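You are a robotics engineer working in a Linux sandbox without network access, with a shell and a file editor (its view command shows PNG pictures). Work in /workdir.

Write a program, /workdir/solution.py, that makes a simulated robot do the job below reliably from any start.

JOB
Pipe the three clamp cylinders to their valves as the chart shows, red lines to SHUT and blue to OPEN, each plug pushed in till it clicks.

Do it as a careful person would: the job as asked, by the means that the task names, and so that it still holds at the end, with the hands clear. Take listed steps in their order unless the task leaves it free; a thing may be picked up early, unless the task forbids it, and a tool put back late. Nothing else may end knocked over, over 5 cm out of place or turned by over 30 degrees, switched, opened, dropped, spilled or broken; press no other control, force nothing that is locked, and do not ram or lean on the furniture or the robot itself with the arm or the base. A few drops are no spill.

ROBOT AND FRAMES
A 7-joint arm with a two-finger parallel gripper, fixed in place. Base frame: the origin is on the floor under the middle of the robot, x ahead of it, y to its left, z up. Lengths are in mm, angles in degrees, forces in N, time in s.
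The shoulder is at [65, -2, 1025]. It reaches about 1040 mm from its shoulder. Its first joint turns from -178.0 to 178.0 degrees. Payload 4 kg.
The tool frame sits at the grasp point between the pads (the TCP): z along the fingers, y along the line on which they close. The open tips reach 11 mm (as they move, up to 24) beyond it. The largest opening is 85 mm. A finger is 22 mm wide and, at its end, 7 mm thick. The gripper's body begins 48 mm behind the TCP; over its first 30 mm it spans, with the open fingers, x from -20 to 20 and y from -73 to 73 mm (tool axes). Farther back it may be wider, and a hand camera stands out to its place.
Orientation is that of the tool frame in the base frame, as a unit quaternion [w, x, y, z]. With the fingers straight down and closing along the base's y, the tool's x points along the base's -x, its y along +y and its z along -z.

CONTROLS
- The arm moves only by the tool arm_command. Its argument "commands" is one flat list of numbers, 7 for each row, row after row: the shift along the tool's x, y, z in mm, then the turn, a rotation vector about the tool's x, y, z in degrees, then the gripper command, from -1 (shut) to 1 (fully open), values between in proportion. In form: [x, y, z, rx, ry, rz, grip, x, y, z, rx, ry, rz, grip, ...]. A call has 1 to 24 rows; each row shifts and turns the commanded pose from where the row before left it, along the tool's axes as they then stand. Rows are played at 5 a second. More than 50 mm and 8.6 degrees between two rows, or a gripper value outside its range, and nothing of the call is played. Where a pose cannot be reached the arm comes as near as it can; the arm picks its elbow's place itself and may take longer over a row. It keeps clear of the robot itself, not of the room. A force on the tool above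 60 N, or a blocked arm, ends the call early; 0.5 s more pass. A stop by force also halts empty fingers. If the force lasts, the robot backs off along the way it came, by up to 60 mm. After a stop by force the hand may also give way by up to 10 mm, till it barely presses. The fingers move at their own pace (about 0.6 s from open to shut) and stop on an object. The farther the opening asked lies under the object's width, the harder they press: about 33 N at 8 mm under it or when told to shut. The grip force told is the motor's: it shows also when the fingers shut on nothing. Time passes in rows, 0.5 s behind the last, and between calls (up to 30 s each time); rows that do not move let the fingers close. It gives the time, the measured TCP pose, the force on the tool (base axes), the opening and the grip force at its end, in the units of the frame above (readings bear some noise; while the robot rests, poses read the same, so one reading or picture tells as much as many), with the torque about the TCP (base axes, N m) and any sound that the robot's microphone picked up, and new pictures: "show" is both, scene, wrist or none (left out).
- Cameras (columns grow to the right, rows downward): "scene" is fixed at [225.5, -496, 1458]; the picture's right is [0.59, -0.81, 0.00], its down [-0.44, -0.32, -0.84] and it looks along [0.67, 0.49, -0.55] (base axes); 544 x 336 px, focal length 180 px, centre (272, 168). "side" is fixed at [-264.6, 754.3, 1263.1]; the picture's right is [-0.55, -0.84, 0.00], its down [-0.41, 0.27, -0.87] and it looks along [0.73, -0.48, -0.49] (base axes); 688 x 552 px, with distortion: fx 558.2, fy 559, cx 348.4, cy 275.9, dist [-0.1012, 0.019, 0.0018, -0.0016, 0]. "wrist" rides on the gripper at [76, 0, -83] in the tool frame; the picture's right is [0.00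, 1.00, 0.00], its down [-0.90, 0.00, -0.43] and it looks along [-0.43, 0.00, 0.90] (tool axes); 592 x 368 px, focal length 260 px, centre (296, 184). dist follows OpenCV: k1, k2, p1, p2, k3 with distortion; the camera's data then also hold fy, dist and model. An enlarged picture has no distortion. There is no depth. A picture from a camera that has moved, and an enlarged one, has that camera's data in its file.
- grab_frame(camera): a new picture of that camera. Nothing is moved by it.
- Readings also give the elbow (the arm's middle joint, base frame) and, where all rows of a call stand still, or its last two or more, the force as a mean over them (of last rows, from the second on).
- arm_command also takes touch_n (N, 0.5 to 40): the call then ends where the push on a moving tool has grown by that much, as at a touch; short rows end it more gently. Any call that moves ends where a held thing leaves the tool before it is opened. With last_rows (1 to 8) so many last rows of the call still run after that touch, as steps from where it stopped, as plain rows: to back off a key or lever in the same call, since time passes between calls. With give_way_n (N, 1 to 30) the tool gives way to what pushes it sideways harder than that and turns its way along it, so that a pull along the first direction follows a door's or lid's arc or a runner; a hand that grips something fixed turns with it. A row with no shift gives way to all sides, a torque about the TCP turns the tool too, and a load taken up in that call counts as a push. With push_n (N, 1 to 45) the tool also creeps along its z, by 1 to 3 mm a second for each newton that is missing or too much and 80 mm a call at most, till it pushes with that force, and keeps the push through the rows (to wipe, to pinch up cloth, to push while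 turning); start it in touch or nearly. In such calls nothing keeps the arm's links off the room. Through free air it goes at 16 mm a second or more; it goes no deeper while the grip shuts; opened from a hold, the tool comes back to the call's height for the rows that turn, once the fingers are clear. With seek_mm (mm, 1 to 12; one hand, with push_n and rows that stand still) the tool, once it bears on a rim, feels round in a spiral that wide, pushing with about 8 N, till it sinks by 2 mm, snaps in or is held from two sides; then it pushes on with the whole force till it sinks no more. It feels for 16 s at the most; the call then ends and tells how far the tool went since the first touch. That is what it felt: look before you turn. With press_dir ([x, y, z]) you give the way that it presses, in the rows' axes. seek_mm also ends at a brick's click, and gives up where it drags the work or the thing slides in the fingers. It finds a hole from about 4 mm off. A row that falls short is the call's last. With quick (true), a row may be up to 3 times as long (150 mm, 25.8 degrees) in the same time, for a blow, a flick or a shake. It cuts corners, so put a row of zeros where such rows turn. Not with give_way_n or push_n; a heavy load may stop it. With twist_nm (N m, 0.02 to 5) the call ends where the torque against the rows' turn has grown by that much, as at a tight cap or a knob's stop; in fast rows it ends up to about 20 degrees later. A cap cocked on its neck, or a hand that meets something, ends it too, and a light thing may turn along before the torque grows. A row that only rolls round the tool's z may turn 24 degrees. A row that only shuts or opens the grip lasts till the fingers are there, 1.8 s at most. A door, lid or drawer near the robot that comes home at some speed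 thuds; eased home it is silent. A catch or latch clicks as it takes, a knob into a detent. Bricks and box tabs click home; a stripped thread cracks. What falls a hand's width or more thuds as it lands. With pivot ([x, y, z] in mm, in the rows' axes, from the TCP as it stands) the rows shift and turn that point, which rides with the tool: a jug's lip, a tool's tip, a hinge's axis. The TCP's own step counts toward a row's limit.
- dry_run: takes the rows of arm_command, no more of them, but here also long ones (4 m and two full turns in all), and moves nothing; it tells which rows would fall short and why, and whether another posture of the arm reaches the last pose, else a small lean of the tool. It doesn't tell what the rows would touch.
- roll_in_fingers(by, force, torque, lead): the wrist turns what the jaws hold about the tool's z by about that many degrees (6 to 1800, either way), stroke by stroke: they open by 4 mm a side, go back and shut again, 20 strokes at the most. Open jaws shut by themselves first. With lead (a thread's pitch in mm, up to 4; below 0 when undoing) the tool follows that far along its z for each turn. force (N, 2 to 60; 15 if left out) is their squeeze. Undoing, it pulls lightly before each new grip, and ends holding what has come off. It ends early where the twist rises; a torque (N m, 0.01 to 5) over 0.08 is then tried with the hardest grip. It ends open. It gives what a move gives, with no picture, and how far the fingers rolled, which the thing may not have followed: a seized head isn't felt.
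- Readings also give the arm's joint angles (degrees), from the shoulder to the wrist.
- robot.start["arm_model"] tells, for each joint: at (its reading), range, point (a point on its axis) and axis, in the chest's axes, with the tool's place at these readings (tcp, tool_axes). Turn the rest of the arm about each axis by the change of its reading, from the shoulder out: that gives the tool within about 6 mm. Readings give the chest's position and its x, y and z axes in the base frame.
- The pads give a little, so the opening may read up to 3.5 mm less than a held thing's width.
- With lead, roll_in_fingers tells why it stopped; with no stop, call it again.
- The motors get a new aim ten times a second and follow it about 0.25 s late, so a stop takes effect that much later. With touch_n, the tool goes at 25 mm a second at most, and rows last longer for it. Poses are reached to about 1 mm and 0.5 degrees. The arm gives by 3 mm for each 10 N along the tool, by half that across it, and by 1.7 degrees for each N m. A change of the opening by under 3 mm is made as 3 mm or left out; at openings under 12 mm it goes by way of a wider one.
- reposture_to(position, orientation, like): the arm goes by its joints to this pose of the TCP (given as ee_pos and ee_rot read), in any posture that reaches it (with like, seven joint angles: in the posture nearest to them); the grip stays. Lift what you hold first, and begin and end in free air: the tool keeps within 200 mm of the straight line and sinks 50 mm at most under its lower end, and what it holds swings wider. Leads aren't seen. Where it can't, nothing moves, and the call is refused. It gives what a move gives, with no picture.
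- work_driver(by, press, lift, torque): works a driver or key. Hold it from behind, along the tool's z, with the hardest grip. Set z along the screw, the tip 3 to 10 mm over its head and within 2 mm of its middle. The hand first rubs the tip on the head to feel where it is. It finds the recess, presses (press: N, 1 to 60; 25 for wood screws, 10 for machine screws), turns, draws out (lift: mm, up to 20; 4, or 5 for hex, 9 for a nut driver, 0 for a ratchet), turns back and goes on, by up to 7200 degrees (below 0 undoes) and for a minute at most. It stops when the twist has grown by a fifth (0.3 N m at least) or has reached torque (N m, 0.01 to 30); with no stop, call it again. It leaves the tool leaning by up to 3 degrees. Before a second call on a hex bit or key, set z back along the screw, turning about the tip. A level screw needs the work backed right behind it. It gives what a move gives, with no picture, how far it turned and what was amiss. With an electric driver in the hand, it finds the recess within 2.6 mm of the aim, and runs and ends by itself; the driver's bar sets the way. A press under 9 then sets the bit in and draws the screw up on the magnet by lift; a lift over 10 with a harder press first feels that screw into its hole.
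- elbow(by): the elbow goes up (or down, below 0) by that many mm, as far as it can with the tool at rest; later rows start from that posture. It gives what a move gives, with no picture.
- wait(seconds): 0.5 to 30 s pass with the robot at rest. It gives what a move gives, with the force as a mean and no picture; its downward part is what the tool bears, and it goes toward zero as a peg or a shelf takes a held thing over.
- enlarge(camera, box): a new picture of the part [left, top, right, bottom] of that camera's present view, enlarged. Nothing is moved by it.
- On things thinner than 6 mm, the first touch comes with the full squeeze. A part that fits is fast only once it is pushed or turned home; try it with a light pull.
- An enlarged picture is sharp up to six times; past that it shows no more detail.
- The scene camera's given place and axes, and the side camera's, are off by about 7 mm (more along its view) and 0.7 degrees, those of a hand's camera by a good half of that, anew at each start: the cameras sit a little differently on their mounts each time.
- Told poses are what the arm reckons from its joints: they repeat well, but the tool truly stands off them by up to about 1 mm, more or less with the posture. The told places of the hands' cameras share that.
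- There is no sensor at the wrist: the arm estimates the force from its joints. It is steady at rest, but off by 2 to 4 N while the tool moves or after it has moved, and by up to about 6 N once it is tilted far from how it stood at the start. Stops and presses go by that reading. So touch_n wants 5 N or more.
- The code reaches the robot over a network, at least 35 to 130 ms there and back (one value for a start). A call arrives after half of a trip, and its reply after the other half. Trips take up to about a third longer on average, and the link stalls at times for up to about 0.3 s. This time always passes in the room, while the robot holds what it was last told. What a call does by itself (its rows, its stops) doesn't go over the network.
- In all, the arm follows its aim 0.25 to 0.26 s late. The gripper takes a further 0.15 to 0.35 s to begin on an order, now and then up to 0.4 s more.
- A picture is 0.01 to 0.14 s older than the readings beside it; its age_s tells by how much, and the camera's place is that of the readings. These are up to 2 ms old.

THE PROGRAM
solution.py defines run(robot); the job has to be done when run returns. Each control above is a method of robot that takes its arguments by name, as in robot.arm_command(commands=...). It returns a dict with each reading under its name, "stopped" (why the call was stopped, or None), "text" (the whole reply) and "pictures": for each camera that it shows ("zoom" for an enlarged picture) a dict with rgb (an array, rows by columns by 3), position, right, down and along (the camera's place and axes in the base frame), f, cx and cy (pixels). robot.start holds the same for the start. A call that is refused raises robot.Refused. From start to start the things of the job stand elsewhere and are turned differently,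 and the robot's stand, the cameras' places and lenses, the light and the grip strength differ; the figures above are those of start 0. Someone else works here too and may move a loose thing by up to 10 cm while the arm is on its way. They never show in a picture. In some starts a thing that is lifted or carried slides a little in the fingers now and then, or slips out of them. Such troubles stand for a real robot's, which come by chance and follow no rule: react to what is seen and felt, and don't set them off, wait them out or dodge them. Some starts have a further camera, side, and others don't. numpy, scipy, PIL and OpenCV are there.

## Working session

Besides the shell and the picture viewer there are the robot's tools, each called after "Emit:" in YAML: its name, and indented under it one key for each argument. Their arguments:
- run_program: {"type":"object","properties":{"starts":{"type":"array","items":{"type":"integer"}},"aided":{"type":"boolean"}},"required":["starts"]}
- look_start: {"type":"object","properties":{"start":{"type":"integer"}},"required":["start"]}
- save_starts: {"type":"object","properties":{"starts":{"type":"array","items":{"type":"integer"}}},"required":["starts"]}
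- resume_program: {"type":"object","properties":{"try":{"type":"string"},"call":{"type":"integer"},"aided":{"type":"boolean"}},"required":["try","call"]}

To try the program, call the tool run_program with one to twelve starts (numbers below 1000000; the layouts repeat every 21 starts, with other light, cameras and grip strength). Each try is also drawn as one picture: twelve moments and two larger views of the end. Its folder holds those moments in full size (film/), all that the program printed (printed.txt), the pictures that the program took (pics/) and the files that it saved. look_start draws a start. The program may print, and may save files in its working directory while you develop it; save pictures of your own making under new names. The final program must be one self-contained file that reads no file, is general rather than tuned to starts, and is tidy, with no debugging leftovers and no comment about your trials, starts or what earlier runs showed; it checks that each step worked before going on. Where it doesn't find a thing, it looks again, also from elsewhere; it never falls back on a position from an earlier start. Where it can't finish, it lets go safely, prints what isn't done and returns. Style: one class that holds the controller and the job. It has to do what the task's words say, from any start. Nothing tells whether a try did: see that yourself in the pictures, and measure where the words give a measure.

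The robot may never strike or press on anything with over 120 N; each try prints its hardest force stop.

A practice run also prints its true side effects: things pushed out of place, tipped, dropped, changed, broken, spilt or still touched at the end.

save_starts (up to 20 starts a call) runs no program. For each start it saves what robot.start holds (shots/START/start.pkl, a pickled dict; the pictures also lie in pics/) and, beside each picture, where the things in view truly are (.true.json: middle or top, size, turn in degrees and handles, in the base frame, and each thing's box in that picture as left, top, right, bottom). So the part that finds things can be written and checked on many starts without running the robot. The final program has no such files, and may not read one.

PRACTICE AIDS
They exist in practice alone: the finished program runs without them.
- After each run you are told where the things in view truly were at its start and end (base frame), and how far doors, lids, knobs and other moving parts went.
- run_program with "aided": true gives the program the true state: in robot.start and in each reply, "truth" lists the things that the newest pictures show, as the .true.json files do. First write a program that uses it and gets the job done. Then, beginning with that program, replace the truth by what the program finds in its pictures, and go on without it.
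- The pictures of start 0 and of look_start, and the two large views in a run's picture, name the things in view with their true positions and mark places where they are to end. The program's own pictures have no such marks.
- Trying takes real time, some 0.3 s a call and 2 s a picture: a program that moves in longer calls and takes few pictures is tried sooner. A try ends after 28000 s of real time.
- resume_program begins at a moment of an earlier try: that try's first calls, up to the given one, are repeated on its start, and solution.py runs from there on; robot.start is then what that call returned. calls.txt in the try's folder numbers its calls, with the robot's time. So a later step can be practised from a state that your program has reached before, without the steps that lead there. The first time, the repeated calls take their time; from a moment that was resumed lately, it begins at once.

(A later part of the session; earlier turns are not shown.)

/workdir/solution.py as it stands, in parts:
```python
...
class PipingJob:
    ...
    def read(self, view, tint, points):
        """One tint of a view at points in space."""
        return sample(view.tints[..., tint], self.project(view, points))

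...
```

```bash
cd /workdir && sed -n 720,1080p solution.py
```

```text
                return
            first, others = rest[0], rest[1:]
            for cost, pairs in pairings(others):
                yield cost + single, (*pairs, (first, first))
            for other in others:
                if ends[first].port is None or ends[other].port is None:
                    for cost, pairs in pairings([k for k in others if k != other]):
                        yield cost + price(first, other), (*pairs, (first, other))

        ranked = sorted(pairings(list(range(len(ends)))))
        lines = []
        for pair in ranked[0][1]:
            a, b = min(pair, pair[::-1], key=lambda way: traces[way][0])
            path = traces[a, b][1]
            if a == b:
                way = unit(path[-1] - path[-4])
                mate, margin = Record(colour=ends[a].colour, port=None, score=0.0,
                                      pose=np.array([*(path[-1] + way * PLUG_HALF), heading_of(way)])), 0.0
            else:
                mate, margin = ends[b], next(cost for cost, pairs in ranked if pair not in pairs) - ranked[0][0]
            label = object()
            ends[a].label, ends[b].label = (label, label) if margin > SURE else (labels[a], labels[b])
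            lines.append(Record(ends=(ends[a], mate), path=path, margin=margin))
        return lines

    def loop_in(self, view, ends):
        """A piped line, traced from the end from which it shows better."""
        (cost, path), (back_cost, back_path) = (self.trace(view, a, [b])[0] for a, b in (ends, ends[::-1]))
        return Record(ends=ends, path=path if cost <= back_cost else back_path[::-1])

    def survey(self, station):
        """Look over the bench from above and find the lines that are not yet piped, or None."""
        right, forward, height = SURVEY_STATIONS[station % len(SURVEY_STATIONS)]
        place = self.ports[0] + ahead(self.heading - 90) * right + ahead(self.heading) * forward \
            + UP * (height - PORT_HEIGHT)
        if not self.fly(*self.camera_pose(place, self.heading), opening=85.0):
            return None
        width, rows = self.lens.size[0], CLEAR_ROWS
        tile = rows * width / self.lens.size[1]
        return self.scene_in(self.joined(self.enlarged(np.array([0, 0]), np.array([tile, rows])),
                                         self.enlarged(np.array([width - tile, 0]), np.array([width, rows]))))

    def scene_in(self, view):
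        """The loose plugs, the open lines, the loops of the piped ones and the ports that have lost their plugs."""
        scene, plugs, ends = Record(view=view, plugs=[], lines=[], hoses=self.hoses_in(view)), self.plugs_in(view), []
        seated = {port: self.seated_plug(port) for port in sorted(self.plugged)}
        scene.emptied = [port for port, plug in seated.items() if self.read(
            view, plug.colour, placed(grid([-19, -16, -13], [-2, 0, 2], [3]), plug.pose)).mean() < 0.4]
        scene.loops = {pair: self.loop_in(view, (seated[pair], seated[pair + 6]))
                       for pair in range(6) if {pair, pair + 6} <= self.plugged}
        for colour in (RED, BLUE):
            loops = [loop.path for pair, loop in scene.loops.items() if CHART[pair][2] == colour]
            halves = [plug for port, plug in seated.items() if plug.colour == colour and port % 6 not in scene.loops]
            if len(loops) < 3:
                count = 6 - 2 * len(loops)
                loose = [plug for plug in plugs if plug.colour == colour][:count + 1 - len(halves)]
                scene.plugs += loose
                scene.lines += self.lines_in(view, halves + loose, count, loops)
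                ends += halves + loose
        self.labels = [(end, end.label) for end in ends]
        return scene

    def hoses_in(self, view):
        """The points of the bench that look covered by a hose or a boot."""
        stride = max(1, int(view.f / (view.place[2] - self.bench)))
        rows, columns = np.nonzero(view.tints[::stride, ::stride, :2].max(-1) > 0.5)
        return self.on_level(view, stride * np.column_stack([columns, rows]).astype(float), self.bench + HOSE_AXIS + 1)

    # ------------------------------------------------------------------ choosing grips

    def way_up(self, grip):
        """The direction in which the hand comes to a grip and leaves it."""
        return UP * np.cos(np.radians(grip.lean)) - ahead(self.heading) * np.sin(np.radians(grip.lean))

    def hand_pose(self, grip, pose):
        """The tool pose of a grip on something that lies at an (x, y, z, heading) pose."""
        lean = Rotation.from_rotvec(ahead(self.heading - 90) * np.radians(grip.lean)).as_matrix()
        axes = lean @ tool_axes(pose[3] + grip.turn, grip.tilt)
        height = self.bench + grip.tips + np.abs(axes[2, :2]) @ [FINGER_HALF, grip.opening / 2 + FINGER_THICK]
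        middle = pose[:3] - ahead(pose[3]) * grip.back + axes[:, 2] * (height - pose[2]) / axes[2, 2]
        return middle - axes[:, 2] * FINGER_REACH, axes

    def jig_gap(self, position, axes, opening):
        """The least distance between the hand and the jig, its chart and the plugs in it."""
        half = opening / 2
        outline = np.array([(-115, 45, 68), (-90, 40, 68), (-69, 20, 68), (-58, 20, 62), (-47, 20, half + 44),
                            (-37, 18, half + 38), (-27, 16, half + 32), (-20, 12, half + 13.5),
                            (12, FINGER_HALF, half + 13.5), (FINGER_REACH, FINGER_HALF, half + FINGER_THICK)])
        hand = np.vstack([grid([-x, 0, x], np.linspace(-y, y, 7), [z]) for z, x, y in (*outline, *spaced(outline, 20))]
                         + [grid([62, 82, 102], [-17, 0, 17], [-74, -115])])
        points = self.in_jig(position + hand @ axes.T)[:, None]
        spots = self.in_jig(self.ports)[:, 0]
        boxes = [(spots[0] - 36, spots[5] + 36, COLLAR, 0, 72), (spots[0] - 10, spots[5] + 10, COLLAR + 8, 0, 100),
                 (spots[0] - 62, spots[5] + 62, COLLAR + 12, 0, 12), (spots[0] - 60, spots[11] + 60, 90, 0, 265)]
        for middle in (spots[6::2] + spots[7::2]) / 2:
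            boxes += [(middle - 37, middle + 37, COLLAR, 0, 101), (middle - 16, middle + 16, COLLAR + 22, 0, 142)]
        boxes += [(spot - 10, spot + 10, -40 if port in self.plugged else 0, PORT_HEIGHT - 10, PORT_HEIGHT + 10)
                  for port, spot in enumerate(spots)]
        left, right, front, bottom, top = np.array(boxes).T
        outside = [np.maximum(left - points[..., 0], points[..., 0] - right), front - points[..., 1],
                   np.maximum(bottom - points[..., 2], points[..., 2] - top)]
        return np.linalg.norm(np.maximum(outside, 0), axis=0).min()

    def can_take(self, grip, pose, spare=1.0):
        """Whether the hand fits in beside the jig for a grip, the arm reaches it and it has not failed there."""
        position, axes = self.hand_pose(grip, pose)
        failures = sum(kind is grip and np.linalg.norm((place - pose)[:2]) < 12 for place, kind in self.mishaps)
        return failures < (2 if grip is FIRM else 1) and all(
            self.jig_gap(place, axes, grip.opening) > spare and self.posture(place, axes) is not None
            for place in position + np.outer([0, 20, 60], self.way_up(grip)))

    def bodies(self, plugs, but=None):
        """Points that cover the lying plugs."""
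        outline = np.vstack([grid(np.arange(-22, 11, 4), [-7, 0, 7], [0]), grid([14, 19, 24], [-3, 3], [0])])
        poses = [plug.pose for plug in plugs if plug is not but]
        return placed(outline, poses).reshape(-1, 3) if poses else np.zeros((0, 3))

    def without(self, view, hoses, plug):
        """Hose points of a view, less those that are a plug's own boot."""
        boot = grid(np.arange(-25, -8, 2), [0], [0])[:, None] + 6.75 * np.array(
            [[0, np.cos(angle), np.sin(angle)] for angle in np.radians(range(0, 360, 20))])
        pixels = self.project(view, placed(boot.reshape(-1, 3), plug.pose))
        outline = self.on_level(view, pixels, self.bench + HOSE_AXIS + 1)
        return hoses[cKDTree(outline).query(hoses)[0] > 2.6]

    def suits(self, grip, plug, view, hoses, bodies):
        """Whether a plug, among these hoses and other plugs, can be taken with a grip."""
        def beside(points, extra):
            along, aside = relative(points, plug.pose).T
            return aside[(np.abs(along + grip.back) < 14) & (np.abs(aside) < grip.opening / 2 + 8 + extra)]

        alongs = np.arange(-22, 25)
        top = placed(np.column_stack([alongs, 0 * alongs, np.where(alongs > 10, 4.5, 7.5)]), plug.pose)
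        crossings = alongs[np.maximum(self.read(view, 1 - plug.colour, top),
                                      self.read(view, plug.colour, top) * (alongs > -7)) > 0.5]
        if plug.score == 0 or len(beside(bodies, 1)) or np.any(np.abs(crossings + grip.back) < 12) \
                or (grip is FIRM and np.any(crossings > 0)):
            return False
        closing = self.hand_pose(grip, plug.pose)[1][:, 1]
        slope = closing[2] * (closing @ ahead(plug.pose[3] + 90))
        hoses, hose_top = self.without(view, hoses, plug), 2 * HOSE_AXIS
        if len(crossings):
            hose_top += 2 * PLUG_AXIS
            hoses = self.on_level(view, self.project(view, hoses), self.bench + 2 * PLUG_AXIS)
        asides = beside(hoses, 0)
        sides = np.sign(asides[np.abs(asides) > 4.5])
        tips = grip.tips + (grip.opening + FINGER_THICK) * np.maximum(sides * slope, 0)
        return np.sum(tips < hose_top) < 4 and self.can_take(grip, plug.pose)

    def hold_on(self, scene, plug, grips):
        """A hold on a plug with the first of these grips that suits it, or None."""
        bodies = self.bodies(scene.plugs, plug)
        return next((Record(grip=grip, pose=plug.pose, plug=plug) for grip in grips
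                     if self.suits(grip, plug, scene.view, scene.hoses, bodies)), None)

    def clutter_for(self, scene, line):
        """Points of all that lies on the bench, but for a line's hose and its first plug."""
        hoses = self.without(scene.view, scene.hoses, line.ends[0])
        return np.vstack([hoses[cKDTree(line.path[:, :2]).query(hoses[:, :2])[0] > 5.5],
                          self.bodies(scene.plugs, line.ends[0]),
                          *(other.path for other in (*scene.lines, *scene.loops.values())
                            if all(end is not line.ends[0] for end in other.ends))])

    def holds_along(self, scene, line, target):
        """The holds by which a line can be shifted near a plug, each with its link in the line's chain and a price."""
        for end, link in zip(line.ends, (0, LINKS + 1)):
            hold = self.hold_on(scene, end, LOOSE_GRIPS) if end.port is None else None
            if hold is not None:
                yield hold, link, min(6.0, np.linalg.norm((end.pose - target.pose)[:2]) / 38)
        crowd, found = np.vstack([self.clutter_for(scene, line), self.bodies(scene.plugs)]), 0
        first, last = (2 if end.port is None else 6 for end in line.ends)
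        path = spaced(line.path, 6 * LINKS + 1)
        distances = np.linalg.norm(path[:, :2] - target.pose[:2], axis=1)
        for link in sorted(range(first, LINKS + 2 - last), key=lambda link: distances[6 * link - 3]):
            index = 6 * link - 3
            pose = np.array([*path[index], heading_of(path[index - 2] - path[index + 2])])
            along, aside = np.abs(relative(crowd, pose)).T
            own_along, own_aside = np.abs(relative(path, pose)).T
            if np.any((along < 15) & (aside < 17)) or np.any((own_along < 13) & (own_aside > 3.5) & (own_aside < 18)):
                continue
            grip = next((grip for grip in PINCHES if self.can_take(grip, pose)), None)
            if grip is not None:
                yield Record(grip=grip, pose=pose, plug=None), link, 2 + distances[index] / 38
                found += 1
                if found == 4:
                    return

    def outcomes(self, line, chain, link, pose, moves):
        """Where a line's chain comes to rest after one link, held at a pose, has made each of the moves."""
        fixed, held = np.zeros((2, len(chain)))
        drag = np.r_[3.0, 3.0, np.ones(len(chain) - 4), 3.0, 3.0]
        for end, way in zip(line.ends, (1, -1)):
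            if end.port is not None:
                fixed[::way][:2], drag[::way][:5] = 1, 0.1
        held[link:link + 2] = 1
        lifted = np.where(np.abs(np.arange(len(chain)) - link - 0.5) < 2, 0.2, 1) * drag
        gripped = relative(np.column_stack([chain[link:link + 2], [0, 0]]), pose)
        chains = np.tile(chain, (len(moves), 1, 1))
        anchors = chains.copy()
        for part in np.linspace(0.2, 1, 5):
            anchors[:, link:link + 2] = placed(np.column_stack([gripped, [0, 0]]), pose + moves * part)[..., :2]
            chains = relax(chains, anchors, held + fixed, lifted)
        for _ in range(2):
            chains = relax(chains, anchors, fixed, drag)
        return chains

    def shifts_of(self, scene, line, target):
        """For each hold on a line near a plug: the moves it allows, the chains they leave and their prices."""
        noses = [placed([[10, 0, 0]], end.pose) for end in line.ends]
        chain = np.vstack([noses[0], spaced(line.path, LINKS + 1), noses[1]])[:, :2]
        for hold, link, price in self.holds_along(scene, line, target):
            moves = np.array([[*(ahead(way + length) * length), turn] for way in range(0, 360, 15)
                              for length in (25, 40, 58, 80, 110, 150, 195) for turn in (0, -20, 20)])
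            for end, tail, links in zip(line.ends, chain[[1, -2]], (link - 0.5, LINKS + 0.5 - link)):
                if end.port is not None:
                    spans = np.linalg.norm((hold.pose + moves)[:, :2] - tail, axis=1)
                    moves = moves[spans < HOSE_LENGTH * links / LINKS - 30]
            if len(moves):
                chains = self.outcomes(line, chain, link, hold.pose, moves)
                travel = np.linalg.norm(chains - chain, axis=2)
                prices = price + 0.04 * travel[:, 0] + 0.12 * travel.mean(1) + 0.03 * np.abs(moves[:, 3]) \
                    + 4 * (self.bending(chains) - self.bending(chain))
                keep = self.straying(chains) < self.straying(chain) + 8
                yield hold, moves[keep], chains[keep], prices[keep]

    def first_feasible(self, moves, check=lambda move: True):
        """The move of most worth whose hold can be put down where it is taken to, or None."""
        return next((move for move in sorted(moves, key=lambda move: -move.worth)
                     if check(move) and self.can_take(move.hold.grip, move.hold.pose + move.step)), None)

    def freeing_move(self, scene, task, least_room):
        """The least upsetting shift of a line after which its plug should lie free for a firm grip, or None."""
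        plug, options = task.ends[0], []
        crowd = cKDTree(self.clutter_for(scene, task)[:, :2])
        failed = cKDTree([pose[:2] for pose in (*self.given_up, plug.pose)])
        for hold, moves, chains, prices in self.shifts_of(scene, task, plug):
            ways = chains[:, 0] - chains[:, 1]
            middles = chains[:, 1] + ways * PLUG_HALF / np.linalg.norm(ways, axis=1, keepdims=True)
            headings = np.degrees(np.arctan2(ways[:, 1], ways[:, 0]))
            rests = np.column_stack([middles, np.full(len(moves), self.bench + PLUG_AXIS), headings])
            gaps = crowd.query(placed(PLUG_SPINE, rests)[..., :2])[0] + SPINE_LEEWAY
            room = np.minimum(gaps.min(1), np.linalg.norm(chains[:, 4:] - rests[:, None, :2], axis=2).min(1) - 8)
            worth = np.minimum(room, 31) - prices - 10 * (failed.query(rests[:, :2])[0] < 22)
            options += [Record(worth=worth[k], hold=hold, step=moves[k], rest=rests[k])
                        for k in np.flatnonzero(room > least_room)]
        return self.first_feasible(options, lambda move: self.can_take(FIRM, move.rest, 10.0))

    def clearing_move(self, scene, task):
        """The least upsetting shift that takes another line off a task's plug or out of its way, or None."""
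        def room(points, plugs):
            spines = placed(PLUG_SPINE, [plug.pose for plug in plugs])
            gaps = np.linalg.norm(spines[:, :, None, :2] - points[:, :2], axis=-1).min(2) + SPINE_LEEWAY
            return np.minimum(gaps.min(1), 36)

        plug, options = task.ends[0], []
        for line in (*scene.lines, *scene.loops.values()):
            loose = [end for end in line.ends if end.port is None]
            plugs = [plug, *(other for other in scene.plugs if all(other is not end for end in (plug, *loose)))]
            before = room(np.vstack([line.path, self.bodies(loose)]), plugs)
            if before[0] > 21 or any(end is plug for end in line.ends):
                continue
            for hold, moves, chains, prices in self.shifts_of(scene, line, plug):
                for move, chain, price in zip(moves, chains, prices):
                    after = room(spaced(chain, 80), plugs)
                    if after[0] > 27:
                        worth = after[0] - price - 0.5 * np.maximum(before - after, 0).sum()
                        options.append(Record(worth=worth, hold=hold, step=move, rest=plug.pose))
        return self.first_feasible(options)

    def sweeping_move(self, scene, task):
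        """The stroke over a plug that best sweeps other hoses out of its way and draws none taut, or None."""
        def crowding(paths):
            gaps = np.linalg.norm(paths[:, :, None] - spine, axis=-1) + SPINE_LEEWAY
            return np.maximum(28 - gaps.min((1, 2)), 0)[others].sum()

        plug, lines, options = task.ends[0], (*scene.lines, *scene.loops.values()), []
        others = np.array([all(end is not plug for end in line.ends) for line in lines])
        piped = np.array([all(end.port is not None for end in line.ends) for line in lines])
        paths, spine = np.array([spaced(line.path, 107) for line in lines]), placed(PLUG_SPINE, plug.pose)
        fading = 3.0 * np.abs(np.arange(107) - np.arange(107)[:, None])
        for offset, turn, length in grid([-12, 0, 12], range(0, 360, 15), [14, 26]):
            middle = np.r_[placed([[offset, 0, 0]], plug.pose)[0], plug.pose[3] + turn]
            way = np.r_[ahead(middle[3]), 0]
            along, aside = relative(self.bodies([plug]), middle).T
            past = along[np.abs(aside) < FINGER_HALF + 3].max() + FINGER_THICK + 3
            along, aside = np.moveaxis(relative(paths, middle), -1, 0)
            pushes = (past + length + FINGER_THICK - along) * ((np.abs(aside) < FINGER_HALF) & (along > -14))
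            drawn = np.maximum(pushes[:, None] - fading, 0).max(-1)
            spans = np.linalg.norm(paths[:, [0, -1]] - (middle + way * (past + length))[:3], axis=2).sum(1)
            gain = crowding(paths) - crowding(paths + drawn[..., None] * way[:3])
            if gain > 4 and not np.any(piped & drawn.any(1) & (spans > HOSE_LENGTH - 70)):
                worth = min(gain, 30) - 0.15 * (past + length) - 0.3 * drawn[~others].max()
                options += [Record(worth=worth, hold=Record(grip=grip, pose=middle - way * 24 + [0, 0, 0, 90]),
                                   over=way[:3] * (24 + past), step=way * (24 + past + length), rest=plug.pose)
                            for grip in SWEEPS]
        return self.first_feasible(options, lambda move: self.can_take(move.hold.grip, move.hold.pose))

    def drawing_move(self, scene, task):
        """The stroke across a plug's own hose that best draws it out from under the seated plugs, or None."""
        plug, options = task.ends[0], []
        if not (self.plugged and self.under_ports(plug) and plug.score > 0):
            return None
        seated = cKDTree([self.seated_plug(port).pose[:2] for port in self.plugged])
        crowd = cKDTree(np.vstack([scene.hoses, self.bodies(scene.plugs)])[:, :2])
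        for index, turn, before in grid([2, 4, 7], range(90, 271, 15), [14, 22, 32]):
            spot, way = task.path[int(index)], ahead(self.heading + turn)
            start, end = np.r_[spot - way * before, self.heading + turn + 90], spot + way * 45
            trail = unit((plug.pose[:3] - end) * [1, 1, 0])
            rest = np.r_[end + trail * np.linalg.norm(plug.pose[:3] - spot), heading_of(trail)]
            room = crowd.query(placed(grid([-FINGER_HALF, 0, FINGER_HALF], [0], [0]), start)[:, :2])[0].min()
            if abs(way @ ahead(plug.pose[3])) < 0.8:
                worth = min(seated.query(rest[:2])[0], 60) / 2 + min(room, 10) - 0.1 * before - 25
                options += [Record(worth=worth, hold=Record(grip=grip, pose=start), over=way,
                                   step=np.r_[end - start[:3], 0], rest=rest) for grip in SWEEPS]
        return self.first_feasible(options, lambda move: self.can_take(move.hold.grip, move.hold.pose))

    @staticmethod
    def bending(chains):
        """The sum of the squares of a chain's bends, in radians."""
        links = np.diff(chains, axis=-2)
        return np.sum(np.diff(np.unwrap(np.arctan2(links[..., 1], links[..., 0]))) ** 2, axis=-1)

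    def straying(self, chains):
        """How far a chain reaches into the jig, or out of the part of the bench that is known to be there."""
        spots = (chains - self.ports[0, :2]) @ np.column_stack([ahead(self.heading - 90), ahead(self.heading)])[:2]
        width = self.in_jig(self.ports[11])[0]
        inside = np.minimum(spots[..., 1] + 5, width / 2 + 45 - np.abs(spots[..., 0] - width / 2))
        outside = np.maximum(self.work_area[0] - spots, spots - self.work_area[1]).max(-1)
        return np.maximum(np.maximum(inside, outside), 0).max(-1)

    # ------------------------------------------------------------------ handling

    def rise(self, height=170.0):
        """Take the TCP up to at least this height over the bench."""
        lift = max(5.0, self.bench + height - self.position[2])
        way = [self.within_reach(self.position + UP * lift * part, self.axes) for part in (0.5, 1)]
        self.travel(*((place, self.axes) for place in way), step=35)

    def hover(self, pose, grip, spot=(32.0, 0.0, 95.0)):
        """Come from above, turned for a grip, till a pose lies at about a spot of the tool's frame."""
        axes = tool_axes(pose[3] + grip.turn, grip.tilt)
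        for lift in range(0, 200, 10):
            position = self.within_reach(pose[:3] - axes @ spot + UP * lift, axes)
            if self.jig_gap(position, axes, grip.opening) > 8:
                above = self.within_reach(position + UP * max(0.0, self.bench + 190 - position[2]), axes)
                return self.travel(*self.swing(above, axes), (position, axes), step=45, opening=grip.opening)
        return False

    def touch_down(self, height, up=UP, doubt=4.0):
        """Sink until the fingertips touch, slowly near the height where the TCP should be then."""
        way = self.axes.T @ -up
        fast = max(1, int((self.position[2] - height - doubt) / up[2] / 4))
        rows = [[*(way * 4), 0, 0, 0]] * fast + [[*(way * 1.5), 0, 0, 0]] * int(doubt * 1.5 + 4)
        return not self.play(rows, touch_n=6)

    def feel_bench(self, scene):
        """Touch two bare spots of the bench, and correct all heights by what is felt."""
        spots = self.ports[0] + grid(np.arange(100, 420, 10), np.arange(-200, -70, 5), [-PORT_HEIGHT]) \
            @ np.array([ahead(self.heading - 90), ahead(self.heading), UP])
        room = cKDTree(np.vstack([scene.hoses, self.bodies(scene.plugs)])[:, :2]).query(spots[:, :2])[0]
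        probe, errors = grip_of(0.0, None, tilt=TILT, back=-10.0), []
```

```bash
cd /workdir && sed -n 1080,1461p solution.py
```

```text
        probe, errors = grip_of(0.0, None, tilt=TILT, back=-10.0), []
        for index in np.argsort(-room)[::15][:8]:
            pose = np.array([*spots[index], self.heading])
            if not self.hover(pose, probe) \
                    or np.any(np.linalg.norm(relative(self.hoses_in(self.look(pose[:3], 45)), pose), axis=1) < 14):
                continue
            position, axes = self.hand_pose(probe, pose)
            if self.travel((position + UP * 40, axes), (position + UP * 15, axes)) \
                    and self.touch_down(position[2], UP, 9) and abs(self.position[2] - position[2]) < 8:
                errors.append(self.position[2] - position[2])
            self.rise()
            if len(errors) > 1 and np.diff(sorted(errors))[0] < 1.5:
                error = np.mean(sorted(errors)[:2])
                self.bench += error
                self.ports[:, 2] += error
                self.mount[:3] += (axes @ self.lens.axes).T @ UP * error
                return
        raise RuntimeError("the bench's height could not be felt")

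    def close_look(self, scene, hold):
        """The exact pose of a hold, if a look from near by shows it still there and free, else None."""
        view = self.look(hold.pose[:3], 45)
        hoses = self.hoses_in(view)
        if hold.plug is not None:
            seen = self.fit_plug(view, hold.plug.colour, hold.pose, (6, 3, 1.2, 0.5))
            free = seen.score > 0.9 and self.suits(hold.grip, seen, view, hoses, self.bodies(scene.plugs, hold.plug))
            return seen.pose if free else None
        along, aside = relative(hoses, hold.pose).T
        aside = aside[(np.abs(along) < 13) & (np.abs(aside) < 20)]
        middle = np.median(aside) if len(aside) > 30 else np.inf
        if abs(middle) > 6 or np.sum((np.abs(aside - middle) > 6.5) & (np.abs(aside - middle) < 15)) > 7:
            return None
        return hold.pose + [*(ahead(hold.pose[3] + 90) * middle), 0]

    def lower(self, grip, pose):
        """Lower the open fingers about a pose; tell whether they came all the way down."""
        (position, axes), up = self.hand_pose(grip, pose), self.way_up(grip)
        high = self.within_reach(position + up * max(60.0, (self.position[2] - position[2]) / up[2]), axes)
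        if not self.travel((high, axes), (position + up * 55, axes), (position + up * 24, axes)) \
                or not self.settle(position + up * 20, axes):
            return False
        if grip.tips:
            self.shift(UP * (position[2] - self.position[2]), step=3, touch_n=7)
            return self.position[2] < position[2] + 3.5
        self.touch_down(position[2], up)
        if not -4 < self.position[2] - position[2] < 2.6:
            return False
        self.shift(up * (1.0 - grip.lean / 15))
        return True

    def let_go(self, grip):
        self.set_opening(grip.opening)
        self.shift(self.way_up(grip) * 45)

    def take(self, scene, hold):
        """Close the fingers on a hold; give its pose, or None with the fingers open again."""
        pose = self.close_look(scene, hold) if self.hover(hold.pose, hold.grip) else None
        if pose is not None:
            if self.lower(hold.grip, pose) and hold.grip.widths[0] < self.set_opening(0.0) < hold.grip.widths[1]:
                return pose
            self.let_go(hold.grip)
        self.mishaps.append((hold.pose, hold.grip))
        return None

    def lay_down(self, grip, pose):
        """Carry what is held, just over the other lines, to a pose and let it go; if it snags, ease back first."""
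        (position, axes), up = self.hand_pose(grip, pose), self.way_up(grip)
        self.shift(up * max(2.0, position[2] + (12 if grip.lean else 20) - self.position[2]))
        start, over = self.position, np.array([*position[:2], max(self.position[2], position[2] + 20)])
        if not self.travel(*self.swing(over, axes), (position + UP * 13, axes), step=20, touch_n=SNAG):
            self.shift((start - self.position) * [0.3, 0.3, 0])
        self.shift(UP * (position[2] + (0.5 if grip.tips else 2.5) - self.position[2]), step=3, touch_n=7)
        self.let_go(grip)

    def shift_line(self, scene, move):
        """Take a line by a hold and lay it down elsewhere; tell whether it was taken."""
        pose = self.take(scene, move.hold)
        if pose is not None:
            self.lay_down(move.hold.grip, pose + move.step)
        return pose is not None

    def sweep(self, move):
        """Stroke just over a plug and on along the bench, never twice from one spot; tell whether it was begun."""
        grip, start = move.hold.grip, move.hold.pose
        self.mishaps += [(start, kind) for kind in SWEEPS]
        (low, axes), high = self.hand_pose(grip, start), UP * 2 * PLUG_AXIS
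        if not (self.hover(start, grip) and self.travel((low + UP * 70, axes)) and self.settle(low + UP * 35, axes)):
            return False
        if self.travel((low + high, axes), (low + high + move.over, axes), step=4, touch_n=SNAG):
            if not self.shift(-high, step=2, touch_n=7):
                self.shift(UP * 1.5)
            self.shift(move.step[:3] - move.over, step=4, touch_n=SNAG)
        self.shift(-10 * unit(move.over))
        self.shift(UP * 45)
        return True

    def nose_in_hand(self):
        """The tip of the held plug's nose in the tool's frame, taking the plug to be level."""
        tip = self.position + self.axes @ HELD_NOSE
        forward, left = self.axes @ HELD_AXIS, -self.axes[:, 1]
        view = self.look(tip - forward * 16, 24)
        alongs, asides = np.arange(-22, 12, 0.1), np.arange(-7, 7.01, 0.25)
        brass = self.read(view, BRASS, tip + alongs[:, None, None] * forward + asides[:, None] * left) > 0.4
        runs = np.flatnonzero(np.diff(np.r_[False, brass.sum(1) > 10, False])).reshape(-1, 2)
        for first, last in runs:
            if 40 < last - first < 200:
                aside = np.mean(np.broadcast_to(asides, brass.shape)[first:last][brass[first:last]])
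                return HELD_NOSE + HELD_AXIS * alongs[last - 1] - [0, aside / 2, 0]
        return HELD_NOSE

    def carry(self, port, mate):
        """Lift the held plug and bring it before a port, so that its hose bows away from the jig."""
        forward, axes = ahead(self.heading), tool_axes(self.heading, TILT)
        goal = self.ports[port] - forward * 22 - axes @ HELD_NOSE
        start = self.position
        toward = unit((mate.pose[:3] - start) * [1, 1, 0])
        lifted = start + UP * 65 + toward * 15
        clear = lifted - forward * max(0.0, self.in_jig(lifted)[1] + 120)
        before = goal - forward * 45 + UP * 32
        turning = self.swing(clear + (before - clear) * 0.35, axes)
        return self.travel((start + UP * 25, self.axes), (lifted, self.axes), *turning, (before, axes),
                           (goal - forward * 12 + UP * 6, axes), (goal, axes), step=25, touch_n=2 * SNAG)

    def holding(self):
        return self.opening == 0 and self.reply["grip_width"] > 9

    def enter(self, port, nose):
        """Put the held plug's nose into a port, feeling about for the bore, and push; tell whether it is in.

        A nose that had to feel about may have slid off the collar: then only the click proves it in.
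        """
        forward, left, axes = ahead(self.heading), ahead(self.heading + 90), tool_axes(self.heading, TILT)
        self.clicked = False
        for aside, up in ((0, 0), (0, 2.2), (0, 4.4), (0, -2.2), (2.2, 0), (-2.2, 0), (0, -4.4)):
            mouth = self.ports[port] + left * aside + UP * up - axes @ nose
            if not self.settle(mouth - forward * 4, axes) or not self.holding():
                return False
            self.shift(forward * 24, step=2, still=0, touch_n=11)
            depth = (self.position - mouth) @ forward
            if depth > 5:
                return self.holding() and (self.push_home(port) or aside == up == 0)
            self.shift(-forward * (depth + 5))
        return False

    def press(self, force):
        """Push the gripped plug on, up to a force.  The rows rise and tilt by as much as the wrist gives."""
        row = np.r_[self.axes.T @ (2.0 * ahead(self.heading) + 0.48 * UP), self.axes.T @ ahead(self.heading - 90) * 0.2]
        count = int(5 + force / 3)
        if self.play([row] * count, touch_n=force):
            self.play([-row] * (count - 3))

    def push_home(self, port):
        """Push the gripped plug till it clicks, then once more to its stop; tell whether it has clicked."""
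        for force in (24, 28):
            if not self.clicked:
                self.press(force)
        if self.clicked:
            self.press(22)
            self.latched.add(port)
        return self.clicked

    def leave_plug(self):
        self.set_opening(FIRM.opening)
        self.shift(-self.axes[:, 2] * 50)

    def standing_out(self, port):
        """How much farther than a seated plug the one in a port stands out, or None if none is seen there."""
        plug = self.seated_plug(port)
        view = self.look(plug.pose[:3], 35)
        alongs = np.arange(-32, -3, 0.1)
        boot = self.read(view, plug.colour, placed(grid(alongs, [-3.5, 0, 3.5], [5.8]), plug.pose)).reshape(-1, 3)
        runs = np.flatnonzero(np.diff(np.r_[False, boot.mean(1) > 0.6, False])).reshape(-1, 2)
        return next((-BOOT - alongs[last - 1] for first, last in runs[::-1] if last - first > 50), None)

    def secure(self, port):
        """From over a port, see that its plug has clicked and is home; else grip it again and push."""
        axes = tool_axes(self.heading, TILT)
        for tries_left in (3, 2, 1, 0):
            out = self.standing_out(port)
            if out is not None and out < HOME and port in self.latched:
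                return
            if not tries_left or (out or 0.0) > DETENT:
                self.latched.discard(port)
            if not tries_left:
                return
            self.clicked = port in self.latched
            position = self.seated_plug(port).pose[:3] - ahead(self.heading) * (out or 0.0) - axes @ [4.0, 0.0, 18.8]
            if self.settle(position - axes[:, 2] * 22, axes) \
                    and self.shift(position - self.position, step=4, touch_n=10) and self.set_opening(0.0) > 9:
                self.push_home(port)
                self.leave_plug()
                if out is None and port in self.latched:
                    return
            else:
                self.set_opening(FIRM.opening)
                self.travel((position - axes[:, 2] * 50, axes))
                if out is None:
                    self.plugged.discard(port)
                    self.latched.discard(port)
                    return

    def inspect(self, port):
        """Go over a port and make sure of its plug."""
        if self.hover(self.seated_plug(port).pose, FIRM, (2.0, 0.0, 71.0)):
            self.secure(port)
        self.rise()

    def plug_in(self, scene, task):
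        """Take a plug to its port and push it home; if it won't go in, lay it down again."""
        (plug, mate), pose = task.ends, self.take(scene, task.hold)
        if pose is None:
            return
        if self.carry(task.port, mate) and self.holding() and self.enter(task.port, self.nose_in_hand()):
            self.plugged.add(task.port)
            self.labels.append((self.seated_plug(task.port), self.label_of(plug)))
            self.leave_plug()
            self.secure(task.port)
            return
        back = self.position - ahead(self.heading) * 20
        self.travel((back, self.axes), (back - ahead(self.heading) * 25 + UP * 30, self.axes), step=10)
        if self.holding():
            self.mishaps.append((pose, FIRM))
            self.lay_down(FIRM, pose)

    # ------------------------------------------------------------------ the job

    def hooking(self, scene, line, plug, port):
        """How far a line that lies under the piped ones would be hooked round them by taking a plug to a port."""
        spots, widths = self.in_jig(self.ports)[:, 0], [0.0]
        for pair, loop in scene.loops.items():
            inside = [cv2.pointPolygonTest(np.float32(loop.path[:, :2]), (float(x), float(y)), False) > 0
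                      for x, y, _ in (plug.pose[:3], *line.path[::4])]
            if pair < port < pair + 6 and any(inside) and not inside[0]:
                widths.append(40 + abs(spots[port] - spots[pair + 6 * (port > 5)]))
        return max(widths)

    def port_for(self, scene, line, plug, mate):
        """The port for a loose line's first plug that drags, hooks and covers the least, with a price."""
        side = 6 * (self.in_jig(plug.pose[:3])[0] > self.in_jig(mate.pose[:3])[0])
        others = np.array([other.pose[:3] for other in scene.plugs if other is not plug and other is not mate])
        angles, choices = np.linspace(0, np.pi, 60)[:, None], []
        for pair, (_, _, colour) in enumerate(CHART):
            if colour == plug.colour and not {pair, pair + 6} & self.plugged:
                half = (self.ports[pair + 6] - self.ports[pair]) / 2
                depth = np.sqrt(2 * (HOSE_LENGTH / np.pi) ** 2 - half @ half)
                loop = self.ports[pair] + half * (1 - np.cos(angles)) \
                    - ahead(self.heading) * (30 + depth * np.sin(angles))
                gaps = cKDTree(loop[:, :2]).query(others.reshape(-1, 3)[:, :2])[0]
                slack = HOSE_LENGTH - np.linalg.norm(self.ports[pair + side] - mate.pose[:3])
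                hooks = self.hooking(scene, line, plug, pair + side) \
                    + 0.2 * self.hooking(scene, line, mate, pair + 6 - side)
                skipped = np.ptp([pair, *scene.loops]) - len(scene.loops)
                choices.append((np.maximum(50 - gaps, 0).sum() + max(-0.3 * slack, 0.15 * (slack - 90), 0)
                                + hooks + 12 * skipped, pair + side))
        return min(choices, default=(0.0, None))

    def under_ports(self, plug):
        """Whether a plug lies so near the ports that plugs in them would shut it in."""
        right, forward, _ = self.in_jig(plug.pose[:3])
        return forward > -55 and -50 < right < self.in_jig(self.ports[11])[0] + 50

    def moves_made_for(self, plug):
        return sum(np.linalg.norm((pose - plug.pose)[:2]) < 40 for pose in self.given_up)

    def tasks_in(self, scene):
        """What may be done next: first finish a line, then begin an easy one, the nearer the jig the sooner.

        A task is a line, seen from the plug that is to go to a port, with a firm hold on it if there is one.
        """
        firm = {id(plug): self.hold_on(scene, plug, [FIRM]) for plug in scene.plugs}
        begun = {CHART[port % 6][2] for port in self.plugged if (port + 6) % 12 not in self.plugged}
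        tasks = []
        for line in scene.lines:
            for (plug, mate), path in ((line.ends, line.path), (line.ends[::-1], line.path[::-1])):
                if plug.port is not None or (mate.port is None and line.margin == 0 and plug.score < PLAIN):
                    continue
                hold = firm.get(id(plug)) if line.margin > SURE or plug.colour not in begun else None
                if mate.port is not None:
                    price, port = -1000.0, (mate.port + 6) % 12
                else:
                    price, port = self.port_for(scene, line, plug, mate)
                    price += 500 * (plug.colour in begun) + 300 * (line.margin == 0)
                    if firm.get(id(mate)) is None:
                        price += 20 if hold is None or self.hold_on(scene, mate, LOOSE_GRIPS) else 220
                if hold is None:
                    price += 60 + 150 * max(0, self.moves_made_for(plug) - 2)
                price -= 150 * self.under_ports(plug) + 60 * self.under_ports(mate) + self.in_jig(path)[:, 1].mean()
                if port is not None:
                    tasks.append(Record(ends=(plug, mate), path=path, port=port, hold=hold, price=price))
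        return sorted(tasks, key=lambda task: task.price)

    def move_for(self, scene, task, hard_pressed):
        """A move that should free a task's plug, or None.  Only when hard pressed may it be a doubtful one."""
        (plug, mate), planners = task.ends, (self.clearing_move, self.sweeping_move, self.drawing_move)
        if hard_pressed:
            moves = self.freeing_move(scene, task, 0.0), *(plan(scene, task) for plan in planners)
            return max(filter(None, moves), key=lambda move: move.worth, default=None)
        move = self.freeing_move(scene, task, 22.0)
        if move is not None or mate.port is None:
            return move
        if self.under_ports(plug):
            move = self.freeing_move(scene, task, 0.0) or self.drawing_move(scene, task)
        return move or planners[self.moves_made_for(plug) % 2](scene, task)

    def work_on(self, scene):
        """Plug one plug in, or make room to grip one; False if nothing can be tried."""
        tasks = self.tasks_in(scene)
        for hard_pressed in (False, True):
            for task in tasks:
                if task.hold is not None:
                    self.plug_in(scene, task)
                    return True
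                plug, move = task.ends[0], self.move_for(scene, task, hard_pressed)
                if move is not None:
                    moved = self.sweep(move) if move.hold.grip in SWEEPS else self.shift_line(scene, move)
                    if moved:
                        self.given_up.append(plug.pose)
                        self.labels.append((Record(colour=plug.colour, pose=move.rest), self.label_of(plug)))
                    return True
        return False

    def prepare(self):
        """Find and measure the jig, the bench and the part of it on which the lines lie."""
        self.find_jig()
        self.measure_ports()
        for station in range(len(SURVEY_STATIONS)):
            scene = self.survey(station)
            ends = [end for line in scene.lines if line.margin > SURE for end in line.ends] if scene else []
            if len(ends) >= 6:
                spots = self.in_jig(np.vstack([self.ports, *(end.pose[:3] for end in ends)]))[:, :2]
                self.work_area = spots.min(0) - [5, 0], spots.max(0) + [60, 50]
                self.feel_bench(scene)
                return
        raise RuntimeError("the lines were not found")

    def pipe(self):
        """Work until all twelve plugs are in and a last round has shown each of them to be home."""
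        idle = 0
        for _ in range(100):
            scene = self.survey(idle)
            lost = [port for port in scene.emptied if self.inspections[port] < 2] if scene else []
            for port in lost:
                self.inspections[port] += 1
                self.inspect(port)
            if lost:
                continue
            if len(self.plugged) == 12:
                for port in range(12):
                    self.inspect(port)
                if len(self.plugged) == 12:
                    return
            elif scene is not None and self.work_on(scene):
                idle = 0
                self.rise()
            else:
                idle += 1
                self.mishaps = self.mishaps[:-1] if idle < len(SURVEY_STATIONS) else []
                if idle > 2 * len(SURVEY_STATIONS):
                    raise RuntimeError("no plug that is left can be seen and gripped")
        raise RuntimeError("too many tries failed")

    def withdraw(self):
        """Put down whatever is still held and take the hand well clear."""
        if self.holding():
            self.shift(UP * (self.bench + FINGER_REACH + 6 - self.position[2]), step=5, touch_n=7)
            self.set_opening(FIRM.opening)
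        self.rise(300.0)

    def run(self):
        try:
            self.prepare()
            self.pipe()
        except Exception as reason:
            print(f"Stopped: {reason}.")
        self.withdraw()
        for port, (valve, clamp, _) in enumerate(CHART):
            if not {port, port + 6} <= self.latched:
                print(f"Not done: {valve} to {clamp}.")


def run(robot):
    PipingJob(robot).run()
```

```bash
cd /workdir && python3 - <<'E'
import ast,re
src=open('solution.py').read()
t=ast.parse(src)
names=set()
for n in ast.walk(t):
    if isinstance(n,(ast.FunctionDef,ast.ClassDef)): names.add(n.name)
    if isinstance(n,ast.Name) and isinstance(n.ctx,ast.Store): names.add(n.id)
    if isinstance(n,ast.Attribute) and isinstance(n.ctx,ast.Store): names.add(n.attr)
    if isinstance(n,ast.alias): names.add(n.asname or n.name)
for k in sorted(names):
    if len(re.findall(r'\b'+re.escape(k)+r'\b',src))<2: print('once',k)
for f in ast.walk(t):
    if isinstance(f,ast.FunctionDef):
        st={n.id for n in ast.walk(f) if isinstance(n,ast.Name) and isinstance(n.ctx,ast.Store)}|{a.arg for a in f.args.args}
        ld={n.id for n in ast.walk(f) if isinstance(n,ast.Name) and isinstance(n.ctx,ast.Load)}
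        for k in st-ld-{'_','self'}: print(f.name,'unused',k)
E
grep -n "open(\|print(" solution.py; cp solution.py dev/final_043.py; cp -r dev/parts dev/parts_043
```

```text
once __init__
1453:            print(f"Stopped: {reason}.")
1457:                print(f"Not done: {valve} to {clamp}.")
```

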